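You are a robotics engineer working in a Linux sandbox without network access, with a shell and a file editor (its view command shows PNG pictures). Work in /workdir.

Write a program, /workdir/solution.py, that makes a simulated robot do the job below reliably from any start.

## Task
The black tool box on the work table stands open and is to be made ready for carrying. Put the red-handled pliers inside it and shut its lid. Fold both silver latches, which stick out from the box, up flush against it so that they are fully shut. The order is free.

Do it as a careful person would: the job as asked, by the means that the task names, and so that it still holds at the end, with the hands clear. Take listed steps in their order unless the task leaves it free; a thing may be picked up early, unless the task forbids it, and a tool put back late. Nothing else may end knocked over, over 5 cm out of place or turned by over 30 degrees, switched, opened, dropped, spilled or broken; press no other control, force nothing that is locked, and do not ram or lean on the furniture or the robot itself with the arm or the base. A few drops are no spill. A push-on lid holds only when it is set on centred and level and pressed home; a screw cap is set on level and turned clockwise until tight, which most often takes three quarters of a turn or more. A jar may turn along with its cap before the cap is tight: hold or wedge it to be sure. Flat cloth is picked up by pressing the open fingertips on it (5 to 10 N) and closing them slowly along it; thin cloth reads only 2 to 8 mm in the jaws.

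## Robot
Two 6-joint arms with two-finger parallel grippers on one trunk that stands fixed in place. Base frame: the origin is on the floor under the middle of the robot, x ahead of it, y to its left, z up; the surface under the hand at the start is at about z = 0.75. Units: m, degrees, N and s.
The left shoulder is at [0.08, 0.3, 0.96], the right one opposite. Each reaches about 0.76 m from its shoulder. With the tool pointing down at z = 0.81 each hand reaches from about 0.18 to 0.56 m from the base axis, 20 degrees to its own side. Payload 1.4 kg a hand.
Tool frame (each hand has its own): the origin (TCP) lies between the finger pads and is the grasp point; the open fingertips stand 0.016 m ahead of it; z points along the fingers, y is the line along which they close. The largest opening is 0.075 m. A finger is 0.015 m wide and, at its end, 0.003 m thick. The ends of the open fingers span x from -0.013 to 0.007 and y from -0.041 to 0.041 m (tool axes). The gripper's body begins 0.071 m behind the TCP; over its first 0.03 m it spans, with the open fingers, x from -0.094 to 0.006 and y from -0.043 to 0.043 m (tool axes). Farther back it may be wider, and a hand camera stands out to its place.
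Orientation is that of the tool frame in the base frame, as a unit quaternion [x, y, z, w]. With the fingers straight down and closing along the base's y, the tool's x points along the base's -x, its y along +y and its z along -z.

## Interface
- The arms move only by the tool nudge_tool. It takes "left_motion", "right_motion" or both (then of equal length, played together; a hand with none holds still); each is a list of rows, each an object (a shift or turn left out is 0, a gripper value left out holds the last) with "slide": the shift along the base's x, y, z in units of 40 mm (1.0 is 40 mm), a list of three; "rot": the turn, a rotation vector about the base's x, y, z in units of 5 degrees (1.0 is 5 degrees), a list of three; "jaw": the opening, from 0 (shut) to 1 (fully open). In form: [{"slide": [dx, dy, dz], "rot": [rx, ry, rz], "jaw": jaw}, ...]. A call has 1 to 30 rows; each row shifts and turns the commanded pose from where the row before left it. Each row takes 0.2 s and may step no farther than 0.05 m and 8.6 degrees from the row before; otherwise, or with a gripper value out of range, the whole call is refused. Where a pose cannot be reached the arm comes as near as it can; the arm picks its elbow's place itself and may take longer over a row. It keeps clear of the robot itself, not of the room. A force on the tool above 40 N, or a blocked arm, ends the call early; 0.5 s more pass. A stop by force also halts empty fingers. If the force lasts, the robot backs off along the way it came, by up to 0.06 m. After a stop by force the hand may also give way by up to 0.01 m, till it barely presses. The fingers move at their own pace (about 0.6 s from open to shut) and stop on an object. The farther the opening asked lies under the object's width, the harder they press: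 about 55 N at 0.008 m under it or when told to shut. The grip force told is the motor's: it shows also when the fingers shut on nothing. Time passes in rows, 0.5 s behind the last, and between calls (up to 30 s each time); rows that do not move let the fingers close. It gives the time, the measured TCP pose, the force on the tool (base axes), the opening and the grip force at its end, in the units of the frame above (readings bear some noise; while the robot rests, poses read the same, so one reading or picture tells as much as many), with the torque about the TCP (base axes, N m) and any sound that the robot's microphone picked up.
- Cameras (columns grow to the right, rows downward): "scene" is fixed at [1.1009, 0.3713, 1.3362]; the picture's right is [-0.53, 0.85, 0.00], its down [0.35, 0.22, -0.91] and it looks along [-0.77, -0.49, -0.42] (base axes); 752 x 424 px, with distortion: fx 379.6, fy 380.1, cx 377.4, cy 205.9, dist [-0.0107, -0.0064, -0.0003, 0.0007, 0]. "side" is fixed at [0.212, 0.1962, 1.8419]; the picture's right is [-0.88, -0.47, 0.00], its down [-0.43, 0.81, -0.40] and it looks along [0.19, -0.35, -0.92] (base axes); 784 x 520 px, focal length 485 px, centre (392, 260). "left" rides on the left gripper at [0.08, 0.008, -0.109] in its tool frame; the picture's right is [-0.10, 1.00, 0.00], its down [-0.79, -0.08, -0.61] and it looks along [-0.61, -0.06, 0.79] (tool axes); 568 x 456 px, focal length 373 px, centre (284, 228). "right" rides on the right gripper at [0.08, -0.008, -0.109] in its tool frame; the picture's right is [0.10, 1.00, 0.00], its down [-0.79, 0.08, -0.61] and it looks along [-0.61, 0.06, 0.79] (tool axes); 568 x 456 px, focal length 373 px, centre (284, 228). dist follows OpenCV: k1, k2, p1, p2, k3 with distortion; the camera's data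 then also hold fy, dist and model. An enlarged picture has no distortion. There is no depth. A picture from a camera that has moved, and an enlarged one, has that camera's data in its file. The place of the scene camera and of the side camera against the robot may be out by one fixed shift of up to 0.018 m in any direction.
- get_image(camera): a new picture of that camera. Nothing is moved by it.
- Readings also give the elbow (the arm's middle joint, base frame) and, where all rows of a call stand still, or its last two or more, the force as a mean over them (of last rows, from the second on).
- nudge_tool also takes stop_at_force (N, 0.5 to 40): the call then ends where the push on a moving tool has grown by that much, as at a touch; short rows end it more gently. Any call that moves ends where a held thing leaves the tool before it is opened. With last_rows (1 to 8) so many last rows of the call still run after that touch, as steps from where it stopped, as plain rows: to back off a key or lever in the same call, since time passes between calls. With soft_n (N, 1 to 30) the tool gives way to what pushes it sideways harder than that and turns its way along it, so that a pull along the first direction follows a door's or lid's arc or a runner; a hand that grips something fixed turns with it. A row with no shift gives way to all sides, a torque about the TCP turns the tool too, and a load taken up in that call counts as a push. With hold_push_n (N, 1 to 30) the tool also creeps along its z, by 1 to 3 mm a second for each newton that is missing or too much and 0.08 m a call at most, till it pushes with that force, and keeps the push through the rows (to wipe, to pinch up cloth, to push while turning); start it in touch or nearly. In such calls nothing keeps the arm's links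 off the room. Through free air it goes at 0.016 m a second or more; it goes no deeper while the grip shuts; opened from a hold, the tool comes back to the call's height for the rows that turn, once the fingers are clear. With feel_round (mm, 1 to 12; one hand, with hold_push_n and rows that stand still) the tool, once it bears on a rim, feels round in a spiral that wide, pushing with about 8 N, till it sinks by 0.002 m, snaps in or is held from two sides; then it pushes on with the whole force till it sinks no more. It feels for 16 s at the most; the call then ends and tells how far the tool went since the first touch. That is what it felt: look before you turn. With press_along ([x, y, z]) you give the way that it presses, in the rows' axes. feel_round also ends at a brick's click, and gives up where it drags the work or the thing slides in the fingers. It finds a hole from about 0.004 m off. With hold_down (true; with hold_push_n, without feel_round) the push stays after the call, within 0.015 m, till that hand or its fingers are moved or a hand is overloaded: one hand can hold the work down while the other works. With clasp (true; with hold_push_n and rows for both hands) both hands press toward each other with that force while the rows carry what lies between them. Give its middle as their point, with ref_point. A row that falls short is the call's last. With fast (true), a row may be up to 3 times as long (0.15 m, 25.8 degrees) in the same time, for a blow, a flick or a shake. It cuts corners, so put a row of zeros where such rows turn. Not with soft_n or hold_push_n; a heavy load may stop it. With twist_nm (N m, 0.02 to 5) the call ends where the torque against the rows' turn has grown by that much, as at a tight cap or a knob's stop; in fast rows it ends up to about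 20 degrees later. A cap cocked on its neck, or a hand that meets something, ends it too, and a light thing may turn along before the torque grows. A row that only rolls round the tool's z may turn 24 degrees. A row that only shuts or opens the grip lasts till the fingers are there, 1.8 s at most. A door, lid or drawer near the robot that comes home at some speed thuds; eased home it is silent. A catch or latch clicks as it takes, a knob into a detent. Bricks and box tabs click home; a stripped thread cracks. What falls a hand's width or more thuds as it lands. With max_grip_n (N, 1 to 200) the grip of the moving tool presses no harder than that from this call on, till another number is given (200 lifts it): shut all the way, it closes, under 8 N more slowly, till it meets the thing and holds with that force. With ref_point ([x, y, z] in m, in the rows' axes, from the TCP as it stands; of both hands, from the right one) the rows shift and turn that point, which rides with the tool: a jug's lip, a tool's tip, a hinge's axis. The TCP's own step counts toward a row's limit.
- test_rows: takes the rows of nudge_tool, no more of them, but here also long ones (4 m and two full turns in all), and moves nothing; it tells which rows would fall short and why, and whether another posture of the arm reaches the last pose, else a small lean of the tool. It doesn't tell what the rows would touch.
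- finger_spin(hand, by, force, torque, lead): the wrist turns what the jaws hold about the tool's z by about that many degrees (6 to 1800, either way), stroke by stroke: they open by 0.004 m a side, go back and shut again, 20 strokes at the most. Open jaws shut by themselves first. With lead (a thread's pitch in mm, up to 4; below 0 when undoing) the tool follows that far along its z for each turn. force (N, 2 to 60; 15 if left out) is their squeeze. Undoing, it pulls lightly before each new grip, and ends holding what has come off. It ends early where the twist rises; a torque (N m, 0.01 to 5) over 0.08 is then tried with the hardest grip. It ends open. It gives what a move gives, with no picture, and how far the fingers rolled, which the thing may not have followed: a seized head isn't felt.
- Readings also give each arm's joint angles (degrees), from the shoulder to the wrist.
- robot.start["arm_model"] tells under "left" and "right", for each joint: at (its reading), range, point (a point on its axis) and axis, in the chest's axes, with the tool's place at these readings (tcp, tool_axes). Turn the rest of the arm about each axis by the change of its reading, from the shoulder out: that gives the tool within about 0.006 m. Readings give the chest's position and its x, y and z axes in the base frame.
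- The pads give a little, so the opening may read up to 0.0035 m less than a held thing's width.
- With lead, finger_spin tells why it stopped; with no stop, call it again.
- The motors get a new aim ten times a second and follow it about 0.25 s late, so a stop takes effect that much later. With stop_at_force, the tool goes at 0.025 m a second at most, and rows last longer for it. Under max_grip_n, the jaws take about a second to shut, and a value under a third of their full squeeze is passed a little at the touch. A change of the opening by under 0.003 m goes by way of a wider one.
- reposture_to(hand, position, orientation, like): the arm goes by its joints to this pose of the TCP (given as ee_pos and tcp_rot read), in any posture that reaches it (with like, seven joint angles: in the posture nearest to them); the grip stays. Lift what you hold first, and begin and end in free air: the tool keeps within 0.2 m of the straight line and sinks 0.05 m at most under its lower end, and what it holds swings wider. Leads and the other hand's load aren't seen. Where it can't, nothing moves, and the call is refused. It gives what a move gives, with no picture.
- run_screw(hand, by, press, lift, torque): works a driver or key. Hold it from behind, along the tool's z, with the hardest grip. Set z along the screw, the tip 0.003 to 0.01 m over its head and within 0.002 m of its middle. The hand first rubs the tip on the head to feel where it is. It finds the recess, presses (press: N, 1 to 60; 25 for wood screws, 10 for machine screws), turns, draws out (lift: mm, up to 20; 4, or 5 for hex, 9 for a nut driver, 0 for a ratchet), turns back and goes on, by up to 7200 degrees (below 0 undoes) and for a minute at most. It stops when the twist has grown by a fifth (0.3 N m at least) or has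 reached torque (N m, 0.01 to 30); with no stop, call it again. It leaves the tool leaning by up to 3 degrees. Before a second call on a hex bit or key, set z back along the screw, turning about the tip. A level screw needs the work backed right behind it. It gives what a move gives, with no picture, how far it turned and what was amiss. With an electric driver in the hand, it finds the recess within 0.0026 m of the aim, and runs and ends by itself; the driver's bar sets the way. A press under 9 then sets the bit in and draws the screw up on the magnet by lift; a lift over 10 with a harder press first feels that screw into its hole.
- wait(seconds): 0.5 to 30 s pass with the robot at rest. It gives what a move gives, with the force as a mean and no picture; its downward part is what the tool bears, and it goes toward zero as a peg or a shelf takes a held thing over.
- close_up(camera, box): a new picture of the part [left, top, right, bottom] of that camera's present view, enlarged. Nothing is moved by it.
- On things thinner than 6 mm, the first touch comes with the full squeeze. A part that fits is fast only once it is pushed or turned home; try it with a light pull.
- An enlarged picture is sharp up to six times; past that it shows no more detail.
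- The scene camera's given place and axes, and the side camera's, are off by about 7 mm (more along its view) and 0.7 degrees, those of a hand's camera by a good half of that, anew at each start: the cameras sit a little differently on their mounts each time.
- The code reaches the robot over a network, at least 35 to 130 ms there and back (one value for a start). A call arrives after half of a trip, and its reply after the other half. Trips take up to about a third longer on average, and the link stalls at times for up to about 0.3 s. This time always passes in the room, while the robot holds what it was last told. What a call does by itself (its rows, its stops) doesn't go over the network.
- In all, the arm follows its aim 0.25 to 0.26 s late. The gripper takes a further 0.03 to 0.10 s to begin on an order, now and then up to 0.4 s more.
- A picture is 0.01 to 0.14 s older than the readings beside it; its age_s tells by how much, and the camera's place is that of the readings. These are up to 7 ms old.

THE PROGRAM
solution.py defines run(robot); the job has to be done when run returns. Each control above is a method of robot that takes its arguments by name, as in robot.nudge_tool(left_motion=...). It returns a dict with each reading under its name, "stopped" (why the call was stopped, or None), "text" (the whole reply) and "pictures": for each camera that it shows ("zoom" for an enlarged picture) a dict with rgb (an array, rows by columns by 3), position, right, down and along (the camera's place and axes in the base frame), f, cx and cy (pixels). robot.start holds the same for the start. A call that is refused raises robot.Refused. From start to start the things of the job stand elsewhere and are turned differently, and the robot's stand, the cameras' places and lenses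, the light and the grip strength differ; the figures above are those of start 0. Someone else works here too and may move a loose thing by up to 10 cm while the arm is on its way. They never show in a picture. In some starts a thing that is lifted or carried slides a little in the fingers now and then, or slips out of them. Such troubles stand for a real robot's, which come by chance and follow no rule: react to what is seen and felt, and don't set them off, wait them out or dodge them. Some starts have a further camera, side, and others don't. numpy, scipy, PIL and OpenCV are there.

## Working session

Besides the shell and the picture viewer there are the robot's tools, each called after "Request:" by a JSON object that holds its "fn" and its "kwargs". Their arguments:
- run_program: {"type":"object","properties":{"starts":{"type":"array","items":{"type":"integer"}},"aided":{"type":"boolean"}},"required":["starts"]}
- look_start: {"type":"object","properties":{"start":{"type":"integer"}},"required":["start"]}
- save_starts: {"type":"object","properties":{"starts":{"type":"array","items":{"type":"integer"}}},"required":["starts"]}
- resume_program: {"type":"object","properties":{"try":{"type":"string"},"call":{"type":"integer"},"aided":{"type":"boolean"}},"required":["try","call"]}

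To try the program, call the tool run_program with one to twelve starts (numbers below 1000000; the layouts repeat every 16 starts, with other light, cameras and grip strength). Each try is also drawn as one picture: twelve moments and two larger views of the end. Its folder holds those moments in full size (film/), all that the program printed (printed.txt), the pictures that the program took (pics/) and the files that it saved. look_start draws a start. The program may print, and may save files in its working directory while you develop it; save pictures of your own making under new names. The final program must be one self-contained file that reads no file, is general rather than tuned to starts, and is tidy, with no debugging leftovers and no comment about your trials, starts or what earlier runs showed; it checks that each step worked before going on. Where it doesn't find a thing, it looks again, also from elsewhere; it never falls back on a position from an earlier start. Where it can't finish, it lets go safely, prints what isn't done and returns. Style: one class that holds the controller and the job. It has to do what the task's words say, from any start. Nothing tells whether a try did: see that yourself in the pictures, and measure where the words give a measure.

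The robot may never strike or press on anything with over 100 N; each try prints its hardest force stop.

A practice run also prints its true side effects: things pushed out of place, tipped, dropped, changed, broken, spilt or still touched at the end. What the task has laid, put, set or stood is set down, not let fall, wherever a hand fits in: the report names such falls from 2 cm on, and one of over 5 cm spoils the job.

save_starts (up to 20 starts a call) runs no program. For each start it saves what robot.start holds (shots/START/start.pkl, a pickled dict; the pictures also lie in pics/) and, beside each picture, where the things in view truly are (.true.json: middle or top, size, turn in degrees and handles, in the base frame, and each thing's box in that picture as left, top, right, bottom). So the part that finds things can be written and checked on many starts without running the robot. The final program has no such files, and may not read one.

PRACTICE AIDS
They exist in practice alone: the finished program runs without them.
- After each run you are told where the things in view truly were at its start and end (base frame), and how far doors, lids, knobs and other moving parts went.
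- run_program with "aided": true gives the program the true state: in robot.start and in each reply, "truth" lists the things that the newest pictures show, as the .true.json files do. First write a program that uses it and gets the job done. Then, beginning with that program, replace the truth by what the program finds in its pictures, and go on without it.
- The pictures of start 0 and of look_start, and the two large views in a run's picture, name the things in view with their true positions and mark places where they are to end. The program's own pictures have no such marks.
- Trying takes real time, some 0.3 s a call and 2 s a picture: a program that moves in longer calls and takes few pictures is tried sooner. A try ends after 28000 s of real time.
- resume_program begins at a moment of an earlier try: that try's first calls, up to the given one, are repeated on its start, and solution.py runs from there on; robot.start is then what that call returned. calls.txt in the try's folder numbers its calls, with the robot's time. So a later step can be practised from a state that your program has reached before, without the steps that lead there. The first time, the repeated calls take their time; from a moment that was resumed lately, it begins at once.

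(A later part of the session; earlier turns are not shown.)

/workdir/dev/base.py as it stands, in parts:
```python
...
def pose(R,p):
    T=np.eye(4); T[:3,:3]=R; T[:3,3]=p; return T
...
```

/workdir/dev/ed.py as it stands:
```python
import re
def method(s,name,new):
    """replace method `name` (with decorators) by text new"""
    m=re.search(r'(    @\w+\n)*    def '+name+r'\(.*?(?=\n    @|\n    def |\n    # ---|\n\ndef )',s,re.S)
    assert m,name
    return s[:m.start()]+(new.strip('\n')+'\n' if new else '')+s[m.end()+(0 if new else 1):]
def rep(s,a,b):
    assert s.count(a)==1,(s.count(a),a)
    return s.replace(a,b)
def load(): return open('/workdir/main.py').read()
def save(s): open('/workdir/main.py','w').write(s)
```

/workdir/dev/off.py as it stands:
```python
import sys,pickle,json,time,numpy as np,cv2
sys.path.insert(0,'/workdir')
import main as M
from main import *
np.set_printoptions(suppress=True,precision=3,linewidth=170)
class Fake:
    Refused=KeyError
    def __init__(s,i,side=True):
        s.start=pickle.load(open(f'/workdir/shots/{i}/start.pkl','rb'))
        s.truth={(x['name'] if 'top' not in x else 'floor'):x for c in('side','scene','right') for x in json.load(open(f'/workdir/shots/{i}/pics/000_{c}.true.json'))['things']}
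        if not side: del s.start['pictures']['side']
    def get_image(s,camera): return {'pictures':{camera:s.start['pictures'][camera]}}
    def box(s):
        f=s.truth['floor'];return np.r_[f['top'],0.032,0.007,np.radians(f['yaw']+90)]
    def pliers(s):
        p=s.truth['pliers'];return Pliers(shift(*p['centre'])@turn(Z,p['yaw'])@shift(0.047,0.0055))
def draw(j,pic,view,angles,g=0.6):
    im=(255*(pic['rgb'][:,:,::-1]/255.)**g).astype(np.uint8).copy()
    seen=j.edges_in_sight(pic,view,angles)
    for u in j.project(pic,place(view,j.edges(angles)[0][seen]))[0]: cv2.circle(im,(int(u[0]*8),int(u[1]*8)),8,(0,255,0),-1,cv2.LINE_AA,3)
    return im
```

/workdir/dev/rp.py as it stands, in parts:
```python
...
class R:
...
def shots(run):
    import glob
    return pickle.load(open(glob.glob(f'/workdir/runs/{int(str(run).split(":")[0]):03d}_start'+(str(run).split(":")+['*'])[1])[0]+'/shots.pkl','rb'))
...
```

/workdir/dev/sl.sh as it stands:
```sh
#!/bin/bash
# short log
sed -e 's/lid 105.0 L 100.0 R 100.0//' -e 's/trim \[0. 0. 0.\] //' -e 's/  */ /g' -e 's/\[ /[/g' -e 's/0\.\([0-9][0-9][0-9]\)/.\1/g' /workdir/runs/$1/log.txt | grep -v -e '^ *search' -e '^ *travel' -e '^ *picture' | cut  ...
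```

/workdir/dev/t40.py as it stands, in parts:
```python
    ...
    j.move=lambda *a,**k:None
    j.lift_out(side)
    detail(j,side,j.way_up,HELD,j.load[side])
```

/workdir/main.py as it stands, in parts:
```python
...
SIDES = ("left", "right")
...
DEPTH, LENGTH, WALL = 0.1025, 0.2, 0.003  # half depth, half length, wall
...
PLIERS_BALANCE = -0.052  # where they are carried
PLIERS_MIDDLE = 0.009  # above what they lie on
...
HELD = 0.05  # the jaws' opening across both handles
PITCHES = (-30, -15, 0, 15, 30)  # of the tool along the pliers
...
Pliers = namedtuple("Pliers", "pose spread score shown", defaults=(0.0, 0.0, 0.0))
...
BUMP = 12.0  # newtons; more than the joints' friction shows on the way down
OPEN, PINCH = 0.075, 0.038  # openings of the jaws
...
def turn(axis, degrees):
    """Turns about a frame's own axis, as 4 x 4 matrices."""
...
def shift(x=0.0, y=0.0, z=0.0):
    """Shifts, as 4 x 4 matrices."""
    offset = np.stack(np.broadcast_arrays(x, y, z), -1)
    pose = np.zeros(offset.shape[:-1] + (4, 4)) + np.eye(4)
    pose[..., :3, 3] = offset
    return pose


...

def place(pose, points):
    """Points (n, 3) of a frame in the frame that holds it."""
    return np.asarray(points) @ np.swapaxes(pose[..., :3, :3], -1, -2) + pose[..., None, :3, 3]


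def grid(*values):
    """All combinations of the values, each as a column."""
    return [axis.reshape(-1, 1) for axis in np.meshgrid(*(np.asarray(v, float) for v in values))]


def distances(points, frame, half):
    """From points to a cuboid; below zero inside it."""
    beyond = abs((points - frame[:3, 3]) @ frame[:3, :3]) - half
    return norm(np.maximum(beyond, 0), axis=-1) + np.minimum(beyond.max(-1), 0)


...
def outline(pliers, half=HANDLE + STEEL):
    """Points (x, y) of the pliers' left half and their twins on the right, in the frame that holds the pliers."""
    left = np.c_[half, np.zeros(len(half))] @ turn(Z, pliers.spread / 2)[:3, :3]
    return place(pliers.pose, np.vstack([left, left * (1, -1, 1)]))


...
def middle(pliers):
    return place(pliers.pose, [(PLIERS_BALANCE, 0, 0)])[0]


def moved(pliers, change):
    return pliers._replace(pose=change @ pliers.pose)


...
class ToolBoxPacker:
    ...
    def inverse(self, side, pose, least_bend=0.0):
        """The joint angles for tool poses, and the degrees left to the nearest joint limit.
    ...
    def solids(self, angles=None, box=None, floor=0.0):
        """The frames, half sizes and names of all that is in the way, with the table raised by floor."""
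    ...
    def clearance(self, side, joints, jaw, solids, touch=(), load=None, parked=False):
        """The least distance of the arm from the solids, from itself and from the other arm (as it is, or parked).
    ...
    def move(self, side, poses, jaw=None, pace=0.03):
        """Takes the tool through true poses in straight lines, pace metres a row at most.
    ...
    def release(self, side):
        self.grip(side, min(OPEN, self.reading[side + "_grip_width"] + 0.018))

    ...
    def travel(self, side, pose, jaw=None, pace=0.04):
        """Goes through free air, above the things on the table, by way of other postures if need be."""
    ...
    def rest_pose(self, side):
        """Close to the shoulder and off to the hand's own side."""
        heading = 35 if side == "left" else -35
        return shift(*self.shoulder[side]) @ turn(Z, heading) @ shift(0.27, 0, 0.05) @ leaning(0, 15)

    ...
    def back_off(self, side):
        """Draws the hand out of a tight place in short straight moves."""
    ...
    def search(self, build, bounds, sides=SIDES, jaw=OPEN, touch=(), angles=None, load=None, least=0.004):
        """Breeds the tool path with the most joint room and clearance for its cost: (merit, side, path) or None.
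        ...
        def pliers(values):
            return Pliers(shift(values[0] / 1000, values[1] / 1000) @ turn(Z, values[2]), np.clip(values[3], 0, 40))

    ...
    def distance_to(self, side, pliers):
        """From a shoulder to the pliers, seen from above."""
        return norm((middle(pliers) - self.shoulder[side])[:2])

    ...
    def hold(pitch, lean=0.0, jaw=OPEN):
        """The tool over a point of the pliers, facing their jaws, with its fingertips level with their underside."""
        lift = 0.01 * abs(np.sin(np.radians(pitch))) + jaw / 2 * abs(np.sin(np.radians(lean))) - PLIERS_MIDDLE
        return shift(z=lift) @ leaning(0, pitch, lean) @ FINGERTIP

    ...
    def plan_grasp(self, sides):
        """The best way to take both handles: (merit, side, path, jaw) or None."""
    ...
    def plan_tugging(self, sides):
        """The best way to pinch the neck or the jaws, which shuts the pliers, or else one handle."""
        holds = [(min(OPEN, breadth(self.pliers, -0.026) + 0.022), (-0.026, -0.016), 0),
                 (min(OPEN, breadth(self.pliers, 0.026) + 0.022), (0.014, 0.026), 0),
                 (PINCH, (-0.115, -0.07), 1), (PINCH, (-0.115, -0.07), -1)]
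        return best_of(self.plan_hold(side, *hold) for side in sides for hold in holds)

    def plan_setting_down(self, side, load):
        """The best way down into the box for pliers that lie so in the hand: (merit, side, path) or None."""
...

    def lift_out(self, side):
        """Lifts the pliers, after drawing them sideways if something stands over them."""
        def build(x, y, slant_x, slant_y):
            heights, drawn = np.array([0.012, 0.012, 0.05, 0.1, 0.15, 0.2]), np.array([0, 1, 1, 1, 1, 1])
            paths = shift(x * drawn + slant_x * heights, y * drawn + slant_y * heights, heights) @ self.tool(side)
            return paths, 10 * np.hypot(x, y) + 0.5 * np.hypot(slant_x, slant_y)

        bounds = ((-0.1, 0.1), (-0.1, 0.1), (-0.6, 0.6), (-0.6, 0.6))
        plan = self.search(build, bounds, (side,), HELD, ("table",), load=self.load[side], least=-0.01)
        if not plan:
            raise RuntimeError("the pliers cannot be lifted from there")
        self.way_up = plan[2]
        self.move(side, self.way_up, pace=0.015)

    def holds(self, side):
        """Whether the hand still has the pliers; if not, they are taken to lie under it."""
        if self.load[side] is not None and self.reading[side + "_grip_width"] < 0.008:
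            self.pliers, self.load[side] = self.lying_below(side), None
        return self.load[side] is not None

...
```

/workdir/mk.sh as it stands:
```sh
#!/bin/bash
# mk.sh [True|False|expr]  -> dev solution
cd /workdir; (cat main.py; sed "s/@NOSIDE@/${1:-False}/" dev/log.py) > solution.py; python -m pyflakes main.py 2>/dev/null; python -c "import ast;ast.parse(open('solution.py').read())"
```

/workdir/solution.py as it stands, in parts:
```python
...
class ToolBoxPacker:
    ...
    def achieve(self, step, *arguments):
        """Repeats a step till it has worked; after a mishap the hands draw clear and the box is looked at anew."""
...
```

```bash
cd /workdir && cp main.py dev/main_v27.py && cd dev && export OMP_NUM_THREADS=1 OPENBLAS_NUM_THREADS=1 && cat > e28.py <<'E'
from ed import *
s=load()
s=method(s,'tug','''
    def room_to_grasp(self, poses):
        """For poses of the pliers: the clearance of the best way straight down to them, less where joints run out."""
        pitch, flip = grid(PITCHES[1:-1], (0, 180))
        holds = shift(PLIERS_BALANCE, 0, (0, 0.06, 0.12)) @ turn(Z, flip) @ self.hold(pitch)
        gaps = []
        for side in SIDES:
            joints, room = self.inverse(side, poses[:, None, None] @ holds)
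            gap = self.clearance(side, joints, OPEN, self.solids(), ("table",), parked=True)
            gaps.append(np.minimum(gap, room / 250))
        return np.min(gaps, -1).max((0, 2))

    def tug(self, side):
        """Slides and turns the pinched pliers, by no more than is of use, to where there is room to grasp them."""
        tool, share = self.tool(side), np.linspace(0, 1, 4)
        x, y, angle = grid(*[np.linspace(-0.08, 0.08, 9)] * 2, np.linspace(-40, 40, 5))
        slides = about(tool, shift(x * share, y * share) @ turn(Z, angle * share))
        joints, room = self.inverse(side, slides @ tool)
        gaps = self.clearance(side, joints, PINCH, self.solids(), ("table",), moved(self.pliers, inv(tool)))
        squeeze = np.maximum(np.minimum(gaps[:, 0], 0.012) - gaps.min(1), 0) + np.maximum(3 - room[:, 1:].min(1), 0)
        effort = (0.2 * np.hypot(x, y) + 0.0002 * abs(angle))[:, 0]
        gain = np.minimum(self.room_to_grasp(slides[:, -1] @ self.pliers.pose), 0.04)
        slide = slides[np.argmax(gain - effort - 5 * squeeze)]
        self.move(side, shift(z=0.003) @ slide[1:] @ tool, pace=0.008)
        self.pliers = moved(self.pliers, slide[-1])
        self.release(side)
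        self.back_off(side)
''')
s=method(s,'lift_out','''
    def lift_out(self, side):
        """Lifts the pliers, after drawing them sideways if something stands over them."""
        tool, outward = self.tool(side), turn(Z, np.degrees(self.joints(side)[0]))
        share, drawn = np.r_[0, np.linspace(0, 1, 7)], np.r_[0, np.ones(7)]

        def build(x, y, slant_x, slant_y, rearing, swing):
            rise = 0.19 * share
            paths = about(tool, shift(x * drawn + slant_x * rise, y * drawn + slant_y * rise, 0.012 + rise)
                          @ turn(Z, swing * share) @ outward @ turn(Y, -rearing * share) @ inv(outward)) @ tool
            return paths, 15 * np.hypot(x, y) + 0.5 * np.hypot(slant_x, slant_y) + 0.006 * (abs(rearing) + abs(swing))

        bounds = ((-0.06, 0.06), (-0.06, 0.06), (-0.6, 0.6), (-0.6, 0.6), (-20, 50), (-45, 45))
        plan = self.search(build, bounds, (side,), HELD, ("table",), load=self.load[side], least=-0.01)
        if not plan:
            raise RuntimeError("the pliers cannot be lifted from there")
        self.way_up = plan[2]
        self.move(side, self.way_up, pace=0.015)
''')
s=rep(s,'''def place(pose, points):''','''def about(pose, change):
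    """The change, made about the pose's origin along the base's axes."""
    return shift(*pose[:3, 3]) @ change @ shift(*-pose[:3, 3])


def place(pose, points):''')
save(s)
E
python e28.py && time python t40.py
```

```text
30:267 truth [0.239, -0.085, 0.758] 3.0 est [ 0.245 -0.081  0.765] outline x 0.17151178456411456 tool [ 0.242 -0.085  0.773] shoulder [-0.003 -0.008  0.   ]
[ 0.242 -0.085  0.785] [-54.  56.  72.  60.  12. -55.] room 27 clr 9 fingers 27 body | hand 23 body | wrist 54 body | fore 136 body | load 9 trunk | dangle 80 trunk
[ 0.263 -0.09   0.785] [-53.  60.  64.  64.  11. -53.] room 23 clr 12 fingers 15 body | hand 12 body | wrist 44 body | fore 130 body | load 18 trunk | dangle 96 trunk
[ 0.264 -0.09   0.816] [-53.  54.  67.  64.  11. -53.] room 23 clr 9 fingers 13 body | hand 9 body | wrist 69 body | fore 158 trunk | load 9 trunk | dangle 84 trunk
[ 0.265 -0.09   0.848] [-52.  49.  69.  65.  12. -53.] room 22 clr 11 fingers 14 body | hand 19 body | wrist 94 lid side | fore 151 trunk | load 11 trunk | dangle 81 trunk
[ 0.266 -0.09   0.88 ] [-52.  44.  69.  66.  12. -53.] room 21 clr 12 fingers 36 body | hand 46 body | wrist 107 lid side | fore 144 trunk | load 12 trunk | dangle 82 trunk
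[ 0.267 -0.09   0.911] [-52.  40.  68.  68.  12. -53.] room 19 clr 22 fingers 65 body | hand 77 body | wrist 121 lid side | fore 139 trunk | load 22 trunk | dangle 83 trunk
[ 0.268 -0.09   0.943] [-52.  37.  67.  70.  12. -53.] room 17 clr 45 fingers 93 body | hand 108 body | wrist 136 lid side | fore 135 trunk | load 45 trunk | dangle 84 trunk
[ 0.269 -0.09   0.975] [-52.  34.  64.  73.  12. -52.] room 15 clr 72 fingers 119 body | hand 126 trunk | wrist 151 lid side | fore 133 trunk | load 72 trunk | dangle 87 trunk
30:263 truth [0.224, -0.21, 0.758] -155.0 est [ 0.235 -0.213  0.767] outline x 0.15370696707884104 tool [ 0.235 -0.211  0.77 ] shoulder [-0.021  0.003  0.002]
[ 0.235 -0.211  0.782] [ 24.  29. 123.  43.   1.  -1.] room 42 clr 7 fingers 49 trunk | hand 25 trunk | wrist 46 body | fore 171 lid side | load 7 trunk | dangle 76 trunk
[ 0.267 -0.213  0.782] [ 22.  34. 115.  46.   1.  -4.] room 38 clr 12 fingers 81 trunk | hand 42 trunk | wrist 28 body | fore 141 lid side | load 12 trunk | dangle 102 trunk
[ 0.272 -0.213  0.814] [ 21.  27. 115.  49.   1.  -4.] room 35 clr 7 fingers 84 body | hand 64 trunk | wrist 56 lid side | fore 157 lid side | load 7 trunk | dangle 93 trunk
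[ 0.278 -0.214  0.846] [ 21.  21. 114.  53.   1.  -5.] room 31 clr 13 fingers 83 body | hand 83 body | wrist 65 lid side | fore 173 lid side | load 13 trunk | dangle 94 trunk
[ 0.284 -0.214  0.877] [ 20.  16. 112.  57.   1.  -5.] room 27 clr 20 fingers 93 body | hand 98 body | wrist 73 lid side | fore 189 lid side | load 20 trunk | dangle 100 trunk
[ 0.289 -0.215  0.909] [ 20.  12. 109.  61.   1.  -6.] room 23 clr 29 fingers 109 trunk | hand 115 lid side | wrist 82 lid side | fore 208 lid | load 29 trunk | dangle 105 trunk
[ 0.295 -0.215  0.941] [ 19.   8. 105.  66.   0.  -7.] room 19 clr 50 fingers 117 lid side | hand 117 lid side | wrist 92 lid side | fore 207 trunk | load 50 trunk | dangle 111 trunk
[ 0.3   -0.216  0.972] [ 18.   6. 100.  70.   0.  -7.] room 15 clr 75 fingers 119 lid side | hand 120 lid side | wrist 105 lid | fore 206 trunk | load 75 trunk | dangle 117 trunk
real	0m8.890s
user	0m8.753s
sys	0m0.124s
```

```bash
cd /workdir/dev && export OMP_NUM_THREADS=1 OPENBLAS_NUM_THREADS=1 && cat > t41.py <<'E'
import sys,types
from rp import *
np.set_printoptions(suppress=True, precision=3, linewidth=200)
LAY=dict(A=(0.587,-0.036,-45),B=(0.587,0.034,-45),C=(0.622,0.07,-45),D=(0.658,0.034,-45),E=(0.591,0.139,0),F=(0.552,0.07,-45),G=(0.622,-0.001,-45))
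d=shots('30:267')
class K(ToolBoxPacker):
    def joints(s,side): return s.q[side]
    def move(s,side,poses,jaw=None,pace=0): s.q[side]=s.inverse(side,np.reshape(poses,(-1,4,4))[-1])[0]
    def release(s,side): pass
    def back_off(s,side): pass
    def search(s,*a,**k):
        s.last=super().search(*a,**k);return s.last
def make(l):
    j=K(R(d[0]));j.state[0]=[LAY[l][0],LAY[l][1],0.762,0.035*(l!='E'),0,np.radians(LAY[l][2])];j.box_found=True
    j.q={s:j.inverse(s,j.rest_pose(s))[0] for s in SIDES};return j
def trial(j,x,y,h,spread=0):
    j.pliers=Pliers(shift(x,y,j.table+PLIERS_MIDDLE)@turn(Z,h)@shift(-PLIERS_BALANCE),spread)
    out=''
    for n in range(4):
        j.q={s:j.inverse(s,j.rest_pose(s))[0] for s in SIDES};j.load={s:None for s in SIDES}
        sides=[s for s in SIDES if j.distance_to(s,j.pliers)<0.6]
        g=j.plan_grasp(sides)
        if g:
            side=g[1];j.move(side,g[2]);j.load[side]=Pliers(inv(j.tool(side))@j.pliers.pose)
            try: j.lift_out(side)
            except RuntimeError: return out+' NOLIFT'
            gap=j.clearance(side,j.inverse(side,j.way_up)[0],HELD,j.solids(),('table',),j.load[side])[1:].min()
            out+=f" grasp {side[0]} {g[0]:.1f} lift {j.last[0]:.1f} gap {gap*1000:.0f} draw {norm((j.way_up[1]-j.way_up[0])[:2,3])*1000:.0f}"
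            p=j.plan_setting_down(side,j.load[side])
            if not p: return out+' NOSET'
            try: j.travel(side,p[2][0],HELD)
            except RuntimeError: return out+' NOWAY'
            return out+f' set {p[0]:.1f}'
        g=j.plan_tugging(sides)
        if not g: return out+' NOTUG'
        side=g[1];j.move(side,g[2]);b=j.pliers;j.tug(side);c=j.pliers.pose@inv(b.pose)
        j.pliers=j.pliers._replace(spread=0)
        out+=f" tug {side[0]} {g[0]:.1f} {np.round((middle(j.pliers)-middle(b))[:2]*1000)} {np.degrees(np.arctan2(c[1,0],c[0,0])):.0f};"
    return out+' STUCK'
if __name__=='__main__':
    rng=np.random.default_rng(int(sys.argv[1]));J={l:make(l) for l in LAY}
    print('F',trial(J['F'],0.272,-0.024,-1.6),flush=True)
    n=0
    while n<int(sys.argv[2]):
        l=rng.choice(list(LAY));j=J[l];x,y,h=rng.uniform(0.18,0.5),rng.uniform(-0.35,0.25),rng.uniform(-180,180)
        p=Pliers(shift(x,y,j.table+PLIERS_MIDDLE)@turn(Z,h)@shift(-PLIERS_BALANCE))
        o=place(inv(j.box),outline(p));gap=distances(o,shift(),(DEPTH,LENGTH,1)).min()
        if gap<0.006: continue
        if gap>0.06 and x>0.26 and rng.uniform()<0.8: continue
        n+=1;print(l,f"{x:.3f} {y:.3f} {h:.0f} box {gap*1000:.0f}",trial(j,x,y,h),flush=True)
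E
(timeout 560 python t41.py 1 200 > /tmp/a.txt &  timeout 560 python t41.py 2 200 > /tmp/b.txt; wait); cat /tmp/a.txt /tmp/b.txt | wc -l; cat /tmp/a.txt /tmp/b.txt | grep -c tug;  cat /tmp/a.txt /tmp/b.txt | grep "tug\|NO" | cut -c1-200
```

```text
60
10
F  tug r 1.1 [ 42. -68.] -20; grasp r 3.3 lift 2.4 gap 24 draw 0 set 1.0
E 0.205 -0.057 -103 box 247  tug r 1.5 [ 82. -10.] 40; grasp l 4.8 lift 2.4 gap 52 draw 0 set 2.3
B 0.385 -0.121 -43 box 33  tug r 1.5 [-26. -54.] -20; grasp r 4.6 lift 2.5 gap 33 draw 0 set 2.4
F 0.296 0.106 -170 box 45  tug l 1.5 [-26.  66.] 40; grasp l 4.9 lift 2.5 gap 25 draw 0 set 2.3
B 0.456 0.089 37 box 12  tug l 0.3 [-41.  42.] 40; grasp l 4.8 lift 1.8 gap 19 draw 15 set 2.3
F  tug r 1.1 [ 42. -68.] -20; grasp r 3.3 lift 2.4 gap 24 draw 0 set 1.0
A 0.212 -0.327 73 box 191  tug r 2.3 [67. -4.] 20; grasp r 4.7 lift 2.5 gap 51 draw 0 set 2.4
B 0.196 -0.116 -48 box 176  tug r 2.4 [60.  0.] -0; grasp r 4.3 lift 2.3 gap 20 draw 11 set 2.4
E 0.444 -0.022 105 box 12  tug r 1.4 [-83. -13.] 40; grasp l 4.6 lift 2.5 gap 35 draw 0 set 2.4
D 0.181 0.194 62 box 320  tug l 2.1 [97. -8.] 40; grasp l 4.6 lift 2.5 gap 52 draw 0 set 2.1
```

```bash
cat /tmp/a.txt /tmp/b.txt | grep -v "tug" | cut -c1-120; uptime; ps aux --sort=-%cpu | head -5
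```

```text
A 0.270 -0.059 173 box 37  grasp l 3.4 lift 1.2 gap 6 draw 5 set 2.2
G 0.231 0.232 6 box 280  grasp l 4.5 lift 1.3 gap 14 draw 39 set 2.2
C 0.380 0.116 41 box 83  grasp l 4.5 lift 2.4 gap 20 draw 1 set 2.3
A 0.193 -0.033 -15 box 107  grasp l 3.7 lift 0.3 gap 12 draw 78 set 2.2
G 0.227 0.142 66 box 235  grasp l 3.5 lift 1.8 gap 15 draw 17 set 2.2
F 0.432 -0.235 109 box 58  grasp r 4.4 lift 2.3 gap 22 draw 0 set 2.3
C 0.206 0.163 130 box 183  grasp l 3.2 lift 1.1 gap 14 draw 40 set 2.3
G 0.387 0.082 121 box 47  grasp l 4.4 lift 2.0 gap 20 draw 17 set 2.2
A 0.270 -0.221 50 box 67  grasp r 4.7 lift 2.5 gap 24 draw 0 set 2.1
G 0.228 -0.061 142 box 111  grasp l 3.6 lift 0.9 gap 14 draw 35 set 2.2
G 0.315 0.004 -171 box 58  grasp l 4.6 lift 2.5 gap 20 draw 0 set 2.1
D 0.474 0.146 139 box 33  grasp l 4.3 lift 2.3 gap 19 draw 0 set 2.2
G 0.200 0.145 -121 box 281  grasp l 1.5 lift 1.3 gap 14 draw 34 set 2.3
F 0.300 -0.160 69 box 59  grasp r 4.6 lift 2.5 gap 41 draw 0 set 2.4
B 0.214 0.030 -43 box 92  grasp l 3.7 lift 1.2 gap 14 draw 51 set 2.3
G 0.243 0.248 -92 box 279  grasp l 3.3 lift 2.3 gap 19 draw 0 set 2.2
B 0.221 -0.124 -28 box 142  grasp r 3.2 lift 1.2 gap 14 draw 49 set 1.1
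E 0.393 -0.076 31 box 18  grasp l 4.6 lift 1.2 gap 4 draw 0 set 2.4
D 0.412 -0.131 -19 box 47  grasp l 4.0 lift 2.5 gap 30 draw 0 set 2.1
B 0.280 -0.004 170 box 25  grasp l 3.0 lift 1.4 gap 6 draw 0 set 2.2
B 0.342 0.121 -74 box 53  grasp l 4.5 lift 2.3 gap 20 draw 0 set 2.4
F 0.347 -0.165 -38 box 94  grasp l 4.7 lift 2.5 gap 46 draw 0 set 2.4
E 0.185 -0.054 170 box 228  grasp l 3.8 lift -0.8 gap -7 draw 60 set 2.4
D 0.185 -0.168 180 box 217  grasp l 3.1 lift -1.0 gap -7 draw 63 set 2.2
G 0.264 0.159 38 box 247  grasp l 4.6 lift 2.3 gap 20 draw 10 set 2.2
B 0.413 -0.237 -160 box 40  grasp r 4.6 lift 2.5 gap 22 draw 0 set 2.4
D 0.390 -0.013 -126 box 38  grasp l 4.1 lift 2.2 gap 20 draw 0 set 2.2
B 0.318 0.052 -28 box 15  grasp l 3.8 lift 1.0 gap 1 draw 0 set 2.3
E 0.240 -0.142 4 box 176  grasp l 4.3 lift 0.9 gap 7 draw 18 set 2.4
G 0.345 0.006 130 box 24  grasp l 3.9 lift 1.7 gap 10 draw 0 set 2.2
E 0.369 0.110 -33 box 43  grasp l 4.7 lift 2.2 gap 20 draw 8 set 2.3
G 0.243 -0.247 -115 box 166  grasp r 3.5 lift 2.4 gap 20 draw 0 set 1.5
F 0.216 -0.338 120 box 299  grasp r 1.5 lift 1.5 gap 14 draw 20 set 0.5
E 0.212 -0.080 -4 box 190  grasp l 4.3 lift 0.6 gap 7 draw 50 set 2.4
E 0.378 -0.046 167 box 35  grasp l 4.5 lift 2.5 gap 21 draw 0 set 2.4
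A 0.183 0.146 -140 box 285  grasp l 2.4 lift 0.7 gap 14 draw 60 set 2.3
C 0.198 0.239 -19 box 235  grasp l 4.4 lift 0.8 gap 14 draw 60 set 2.4
F 0.277 0.018 -77 box 43  grasp r 3.4 lift 2.5 gap 21 draw 0 set 1.8
F 0.310 0.235 38 box 168  grasp l 4.9 lift 2.5 gap 49 draw 0 set 2.4
A 0.242 -0.021 -76 box 106  grasp l 3.6 lift 2.3 gap 18 draw 0 set 2.2
A 0.246 -0.195 -12 box 103  grasp r 3.4 lift 1.6 gap 14 draw 19 set 1.4
D 0.218 0.231 160 box 273  grasp l 4.4 lift 1.0 gap 14 draw 60 set 2.2
F 0.258 0.034 -50 box 35  grasp r 4.4 lift 2.2 gap 18 draw 0 set 2.4
C 0.208 -0.068 32 box 126  grasp l 4.4 lift 0.9 gap 14 draw 55 set 2.4
E 0.380 0.066 141 box 38  grasp l 4.6 lift 1.8 gap 19 draw 32 set 2.4
E 0.229 -0.116 25 box 179  grasp l 4.7 lift 0.9 gap 7 draw 35 set 2.4
F 0.338 0.198 85 box 77  grasp l 4.9 lift 2.4 gap 20 draw 0 set 2.4
E 0.216 -0.233 -156 box 247  grasp r 4.2 lift 0.6 gap 7 draw 56 set 2.0
B 0.204 0.097 -165 box 159  grasp l 4.6 lift 0.7 gap 14 draw 60 set 2.4
B 0.404 -0.180 -5 box 21  grasp r 3.7 lift 1.4 gap 6 draw 0 set 2.4
 09:24:23 up 10:21,  0 users,  load average: 1.76, 1.71, 1.57
USER       PID %CPU %MEM    VSZ   RSS TTY      STAT START   TIME COMMAND
root      2990  0.3  0.0      0     0 ?        I    02:09   1:31 [kdamond.0]
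root         1  0.2  0.3  67328 14520 ?        S<Ll Dec22   1:51 /process_api --firecracker-init --addr 0.0.0.0:2024 --max-ws-buffer-size 32768 --block-local-connections --log-vsock-port 5002 --control-vsock-port 5001 --listen-vsock-port 2024 --tcp-readiness-only --auth-required
root        43  0.0  0.0      0     0 ?        SN   Dec22   0:09 [khugepaged]
```

```bash
cd /workdir/dev && export OMP_NUM_THREADS=1 OPENBLAS_NUM_THREADS=1 && cat > e29.py <<'E'
from ed import *
s=load()
s=method(s,'tug','''
    def tug(self, side):
        """Slides and turns the pinched pliers, by no more than is of use, to where there is room to grasp them."""
        tool, share = self.tool(side), np.linspace(0, 1, 7)
        x, y, angle = grid(*[np.linspace(-0.08, 0.08, 9)] * 2, np.linspace(-40, 40, 5))
        slides = about(tool, shift(x * share, y * share) @ turn(Z, angle * share))
        joints, room = self.inverse(side, slides @ tool)
        gaps = self.clearance(side, joints, PINCH, self.solids(), ("table",), moved(self.pliers, inv(tool)))
        squeeze = np.maximum(np.minimum(gaps[:, 0], 0.012) - gaps.min(1), 0) + np.maximum(3 - room[:, 1:].min(1), 0)
        effort = (0.25 * np.hypot(x, y) + 0.0002 * abs(angle))[:, 0]
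        gain = np.minimum(self.room_to_grasp(slides[:, -1] @ self.pliers.pose), 0.04 if self.obstacles else 0.022)
        for slide in slides[np.argmax(gain - effort - 5 * squeeze), 1:]:
            self.move(side, shift(z=0.003) @ slide @ tool, pace=0.008)
            if norm(self.reading[side + "_force"][:Z]) > BUMP:
                break
        self.pliers = moved(self.pliers, self.tool(side) @ inv(tool))
        self.release(side)
        self.back_off(side)
''')
s=rep(s,"bounds = ((-0.06, 0.06), (-0.06, 0.06), (-0.6, 0.6), (-0.6, 0.6), (-20, 50), (-45, 45))","bounds = ((-0.04, 0.1), (-0.05, 0.05), (-0.6, 0.6), (-0.6, 0.6), (-20, 50), (-45, 45))")
save(s)
E
python e29.py && cat > t42.py <<'E'
from t41 import *
import time
K.reading=None
cases=[('F',0.272,-0.024,-1.6),('E',0.205,-0.057,-103),('B',0.385,-0.121,-43),('F',0.296,0.106,-170),('B',0.456,0.089,37),('A',0.212,-0.327,73),('B',0.196,-0.116,-48),('E',0.444,-0.022,105),('D',0.181,0.194,62),('E',0.185,-0.054,170),('D',0.185,-0.168,180),('A',0.193,-0.033,-15)]
for c in cases[int(sys.argv[1])::2]:
    j=make(c[0]);t=time.time();print(c,trial(j,*c[1:]),round(time.time()-t),flush=True)
E
(timeout 560 python t42.py 0 > /tmp/a.txt &  timeout 560 python t42.py 1 > /tmp/b.txt; wait); cat /tmp/a.txt /tmp/b.txt
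```

```text
('F', 0.272, -0.024, -1.6)  tug r 1.1 [28. 22.] -40; grasp r 2.8 lift 1.0 gap 1 draw 0 set 1.2 61
('B', 0.385, -0.121, -43)  tug r 1.5 [-30. -17.] -20; grasp r 4.0 lift 2.5 gap 25 draw 0 set 2.4 60
('B', 0.456, 0.089, 37)  tug l 0.3 [-21.  42.] 40; grasp l 4.7 lift 1.0 gap 4 draw 0 set 2.3 63
('B', 0.196, -0.116, -48)  tug r 2.4 [40.  0.] 0; grasp r 3.5 lift 1.5 gap 11 draw 22 set 1.2 57
('D', 0.181, 0.194, 62)  tug l 2.1 [97. -8.] 40; grasp l 4.6 lift 2.5 gap 52 draw 0 set 2.1 56
('D', 0.185, -0.168, 180)  grasp l 3.1 lift 0.2 gap 14 draw 103 set 2.2 42
('E', 0.205, -0.057, -103)  tug r 1.5 [60. -8.] 20; grasp l 4.8 lift 2.4 gap 38 draw 0 set 2.3 57
('F', 0.296, 0.106, -170)  tug l 1.5 [-29.  65.] 20; grasp l 4.8 lift 2.1 gap 17 draw 12 set 2.4 60
('A', 0.212, -0.327, 73)  tug r 2.3 [48. -3.] 20; grasp r 4.5 lift 2.5 gap 31 draw 0 set 2.4 37
('E', 0.444, -0.022, 105)  tug r 1.4 [-63. -13.] 40; grasp r 4.2 lift 2.5 gap 22 draw 0 set 1.9 57
('E', 0.185, -0.054, 170)  grasp l 3.8 lift 0.0 gap 7 draw 92 set 2.4 41
('A', 0.193, -0.033, -15)  grasp l 3.7 lift 0.2 gap 11 draw 77 set 2.2 41
```

```bash
cd /workdir/dev && export OMP_NUM_THREADS=1 OPENBLAS_NUM_THREADS=1 && cat > e30.py <<'E'
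from ed import *
s=load()
s=rep(s,'''        """For poses of the pliers: the clearance of the best way straight down to them, less where joints run out."""
''','''        """For poses of the pliers: the clearance of the best straight lift, less where the joints run out."""
''')
s=rep(s,'''            gap = self.clearance(side, joints, OPEN, self.solids(), ("table",), parked=True)
''','''            gap = self.clearance(side, joints, OPEN, self.solids(), ("table",), Pliers(inv(holds[:, :1])), parked=True)
''')
save(s)
E
python e30.py && (timeout 560 python t42.py 0 > /tmp/a.txt &  timeout 560 python t42.py 1 > /tmp/b.txt; wait); cat /tmp/a.txt /tmp/b.txt
```

```text
('F', 0.272, -0.024, -1.6)  tug r 1.1 [ 8. 22.] -40; grasp r 3.5 lift 1.6 gap 8 draw 0 set 2.3 57
('B', 0.385, -0.121, -43)  tug r 1.5 [-30. -17.] -20; grasp r 4.0 lift 2.5 gap 25 draw 0 set 2.4 54
('B', 0.456, 0.089, 37)  tug l 0.3 [-40.  60.] 0; grasp l 4.7 lift 2.4 gap 20 draw 0 set 2.3 53
('B', 0.196, -0.116, -48)  tug r 2.4 [69. 20.] -40; grasp l 4.7 lift 2.4 gap 37 draw 0 set 2.2 55
('D', 0.181, 0.194, 62)  tug l 2.1 [97. -8.] 40; grasp l 4.6 lift 2.5 gap 52 draw 0 set 2.1 56
('D', 0.185, -0.168, 180)  grasp l 3.1 lift 0.2 gap 14 draw 103 set 2.2 37
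('E', 0.205, -0.057, -103)  tug r 1.5 [60. -8.] 20; grasp l 4.8 lift 2.4 gap 38 draw 0 set 2.3 54
('F', 0.296, 0.106, -170)  tug l 1.5 [-26.  45.] 40; grasp l 4.9 lift 2.5 gap 26 draw 0 set 2.4 53
('A', 0.212, -0.327, 73)  tug r 2.3 [48. -3.] 20; grasp r 4.5 lift 2.5 gap 31 draw 0 set 2.4 30
('E', 0.444, -0.022, 105)  tug r 1.4 [-63. -13.] 40; grasp r 4.2 lift 2.5 gap 22 draw 0 set 1.9 53
('E', 0.185, -0.054, 170)  grasp l 3.8 lift 0.0 gap 7 draw 92 set 2.4 40
('A', 0.193, -0.033, -15)  grasp l 3.7 lift 0.2 gap 11 draw 77 set 2.2 40
```

```bash
cd /workdir && grep -n "get_image" runs/030_start267/calls.txt | sed -n 1,12p; cat > dev/body.py <<'E'
def body(j):
    print(j.achieve(j.stow_pliers))
E
cd dev && python mkres.py 30:267 9 body.py && tail -5 ../solution.py
```

```text
5:5 7.6 s get_image
6:6 7.7 s get_image
7:7 12.3 s get_image
9:9 21.6 s get_image
12:12 62.1 s get_image
14:14 66.5 s get_image
21:21 76.1 s get_image
33:33 85.7 s get_image
39:39 104.5 s get_image
40:40 104.6 s get_image
42:42 115.3 s get_image
44:44 140.5 s get_image
    j.reading=robot.start if 'left_ee_pos' in robot.start else j.reading
    j.aim={s:j.read_pose(s) for s in SIDES}
    try: body(j)
    except Exception: L(traceback.format_exc()); print(traceback.format_exc()[-600:])
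    pickle.dump((start, j.shots), open('shots.pkl', 'wb'))
```

Request:
{"fn": "resume_program", "kwargs": {"try": "030_start267", "call": 40, "aided": true}}

```text
start 267: the program ran to its end; ended at 277 s after 86 calls; force stops 0; side effects: none; picture: runs/031_start267/film.png
truly, at the start (base frame, m): pliers middle [0.239, -0.085, 0.758], turned 3.0 degrees; tool box top [0.552, 0.07, 0.76], turned -135.0 degrees; tool box lid middle [0.672, -0.059, 0.975], turned to 105.0 degrees (shut 0.0, open 105.0); left catch middle [0.536, 0.236, 0.841], turned to 100.0 degrees (shut 0.0, open 100.0); right catch middle [0.381, 0.081, 0.835], turned to 100.0 degrees (shut 0.0, open 100.0); screw middle [0.551, -0.316, 0.821], turned -135.0 degrees; chair seat middle [0.467, -0.492, 0.79], turned -135.0 degrees; screw middle [0.643, -0.192, 0.769], turned 156.0 degrees; tool box middle [0.55, 0.069, 0.82], turned -135.0 degrees; screw middle [0.649, -0.189, 0.766], turned -90.0 degrees; screw middle [0.661, -0.197, 0.771], turned -19.0 degrees; screw middle [0.67, -0.206, 0.77], turned -131.0 degrees; screw middle [0.688, -0.225, 0.769], turned 87.0 degrees; washer middle [0.668, -0.18, 0.763], turned -75.0 degrees; screw middle [0.679, -0.2, 0.771], turned -158.0 degrees; screw middle [0.673, -0.181, 0.767], turned 75.0 degrees
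truly, at the end (base frame, m): pliers middle [0.537, 0.027, 0.767], turned -109.0 degrees; tool box top [0.552, 0.073, 0.76], turned -136.0 degrees; tool box lid middle [0.669, -0.059, 0.975], turned to 105.0 degrees (shut 0.0, open 105.0); left catch middle [0.541, 0.24, 0.841], turned to 100.0 degrees (shut 0.0, open 100.0); right catch middle [0.382, 0.088, 0.835], turned to 100.0 degrees (shut 0.0, open 100.0); tool box middle [0.55, 0.072, 0.82], turned -136.0 degrees; chair seat middle [0.467, -0.492, 0.79], turned -135.0 degrees; screw middle [0.467, -0.221, 0.821], turned -135.0 degrees; flat screwdriver middle [0.266, -0.679, 0.764], turned -39.0 degrees; screw middle [0.551, -0.316, 0.821], turned -135.0 degrees; screw tray middle [0.7, -0.207, 0.77], turned -135.0 degrees; screw middle [0.639, -0.404, 0.821], turned -135.0 degrees; gas lift column middle [0.15, -0.834, 1.078], slid to 0.1 (shut 0.0, open 0.1); tension knob middle [0.089, -0.78, 0.846], turned to 720.0 degrees (shut 0.0, open 2160.0); rocking housing middle [0.13, -0.816, 0.809], turned to -0.0 degrees (shut 0.0, open 12.0)
truly, parts that move: tool box lid turns from 0 (shut) to 105 (open) degrees: 105 at the start, 105 to 105 on the way, 105 at the end; left catch turns from 0 (shut) to 100 (open) degrees: 100 at the start, 100 to 100 on the way, 100 at the end; right catch turns from 0 (shut) to 100 (open) degrees: 100 at the start, 100 to 100 on the way, 100 at the end; gas lift column slides from 0 (shut) to 100 (open) mm: 100 at the start, 100 to 100 on the way, 100 at the end; tension knob turns from 0 (shut) to 2160 (open) degrees: 720 at the start, 720 to 720 on the way, 720 at the end; rocking housing turns from 0 (shut) to 12 (open) degrees: -0 at the start, -0 to -0 on the way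, -0 at the end
True
```

```bash
cd /workdir && dev/sl.sh 031_start267 210 | grep -A26 ' tug' | sed 's/ T \[[^]]*\]//' | cut -c1-190 | head -40; grep -n "search\|!!" runs/031_start267/log.txt | cut -c1-40 | tail -12; ./mk.sh False
```

```text
 tug ['right']
 r t176.0 n3 tip [-0.1 -.248 .002] err [-2. 10. 3.] [0.9 -0.3 1.6] trim [-0. -3. -5.] F [-0.3, 5.7, 0.1] w .043 | box [0.55, .072, 0.82] pl [0.28, -.034, .758] -4.0 tilt 1
 r t177.0 n2 tip [-.088 -.254 .002] err [-0. 7. 2.] [0.9 -0.2 0.9] trim [-0. -3. -5.] F [-0.4, 2.5, 0.6] w .043 | box [0.55, .072, 0.82] pl [.285, -.045, .758] -8.0 tilt 1
 r t177.9 n2 tip [-.079 -.256 .002] err [1. 9. 3.] [1.4 -0.4 1. ] trim [-0. -3. -5.] F [0.1, 3.9, 0.1] w .043 | box [0.55, .072, 0.82] pl [.289, -.051, .758] -11.0 tilt 2
 r t178.9 n2 tip [-0.07 -.261 .003] err [0. 10. 3.] [1.5 -0.6 1. ] trim [-0. -3. -5.] F [-1.0, 3.2, -0.1] w .043 | box [0.55, .072, 0.82] pl [.292, -.059, .758] -14.0 tilt 2
 r t179.8 n2 tip [-0.06 -.265 .003] err [1. 9. 3.] [1.2 -0.5 1.2] trim [-0. -3. -5.] F [-0.2, 3.8, -0.8] w .043 | box [0.55, .072, 0.82] pl [.296, -.067, .758] -17.0 tilt 2
 r t180.8 n2 tip [-.049 -.272 .003] err [1. 7. 2.] [1.1 -0.2 0.5] trim [-0. -3. -5.] F [0.6, 2.3, 0.3] w .043 | box [0.55, .072, 0.82] pl [.299, -.078, .758] -21.0 tilt 2
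 r t182.4 n4 tip [-0.05 -.269 .003] err [2. 9. 3.] [1.7 -0.6 0.7] trim [-0. -3. -5.] F [0.3, 3.0, 0.1] w .061 | box [0.55, .072, 0.82] pl [.299, -.078, .758] -21.0 tilt 1
 back_off ['right']
 r t183.9 n5 tip [-.059 -.278 .037] err [-2. -4. -5.] [-0.7 0.6 0.1] F [0.7, 0.0, -2.6] w .061 | box [0.55, .072, 0.82] pl [.299, -.078, .758] -21.0 tilt 1
 r t185.3 n4 tip [-.058 -.282 .072] err [-3. -5. -5.] [-0.6 0.4 -0. ] F [1.5, -0.5, -2.3] w .061 | box [0.55, .072, 0.82] pl [.299, -.078, .758] -21.0 tilt 1
 r t186.7 n4 tip [-.055 -.285 .107] err [-1. -4. -5.] [-0.6 0.3 -0.1] F [-0.7, -0.5, -3.4] w .061 | box [0.55, .072, 0.82] pl [.299, -.078, .758] -21.0 tilt 1
stow_pliers []
 find_pliers []
 inspect_pliers ['right']
 r t189.1 n9 tip [-.058 -.357 .221] err [-2. -2. -3.] [-0.9 0.1 0.7] F [0.2, 0.5, -2.8] w .061 | box [0.55, .072, 0.82] pl [.299, -.078, .758] -21.0 tilt 1
 observe right False None box [.554 .075 .765] [2.1 -0.1 -45.2] ([-0.0, 0.4, 0.5, 2.0, -0.9, -1.7], [13.0, -0.0, 5.0])
 spot right score 0.91 shown 1.00 at [.293 -.061 .762] -19.7 spread 1 raised .000
 pick_up []
 sight_box ['right']
 r t197.3 n12 tip [0.09 -.192 .365] err [-2. 0. -3.] [-0.2 0.4 -0.1] F [0.7, 1.6, 2.8] w .061 | box [0.55, .072, 0.82] pl [.299, -.078, .758] -21.0 tilt 1
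 observe right False q 0.83 n [1265. 1446. 7. 45.] ang [0. 105. 100. 100.] box [.554 .075 .765] [2.1 -0.1 -45.2] ([-0.2, 0.3, 0.6, 2.3, -1.2, -1.8], [13.0, -0.0, 5.0])
 inspect_pliers ['right']
 r t201.5 n12 tip [-.047 -.256 0.17 ] err [2. 1. 4.] [1.2 -0.3 0. ] F [1.4, -0.7, 1.3] w .061 | box [0.55, .072, 0.82] pl [.299, -.078, .758] -21.0 tilt 1
 observe right False None box [.554 .075 .765] [2.1 -0.1 -45.2] ([-0.2, 0.3, 0.6, 2.3, -1.2, -1.8], [13.0, -0.0, 5.0])
 spot right score 0.95 shown 1.00 at [.292 -.065 .762] -20.0 spread 1 raised .000
 seize ['right']
28:    search (0.72, 'right', [[53.0, 29
29:    search (0.52, 'right', [[50.0, 21
42:    search None
43:    search (1.09, 'right', [[64.0, 15
44:    search None
45:    search (0.61, 'right', [[54.0, 26
46:    search (0.35, 'right', [[51.0, 18
95:    search (1.23, 'left', [[-59.0, 31
96:    search (3.31, 'right', [[55.0, 11
108:    search (3.38, 'right', [[54.0, 1
137:      search (2.38, 'right', [[54.0,
145:    search (1.85, 'right', [[42.0, 2
```

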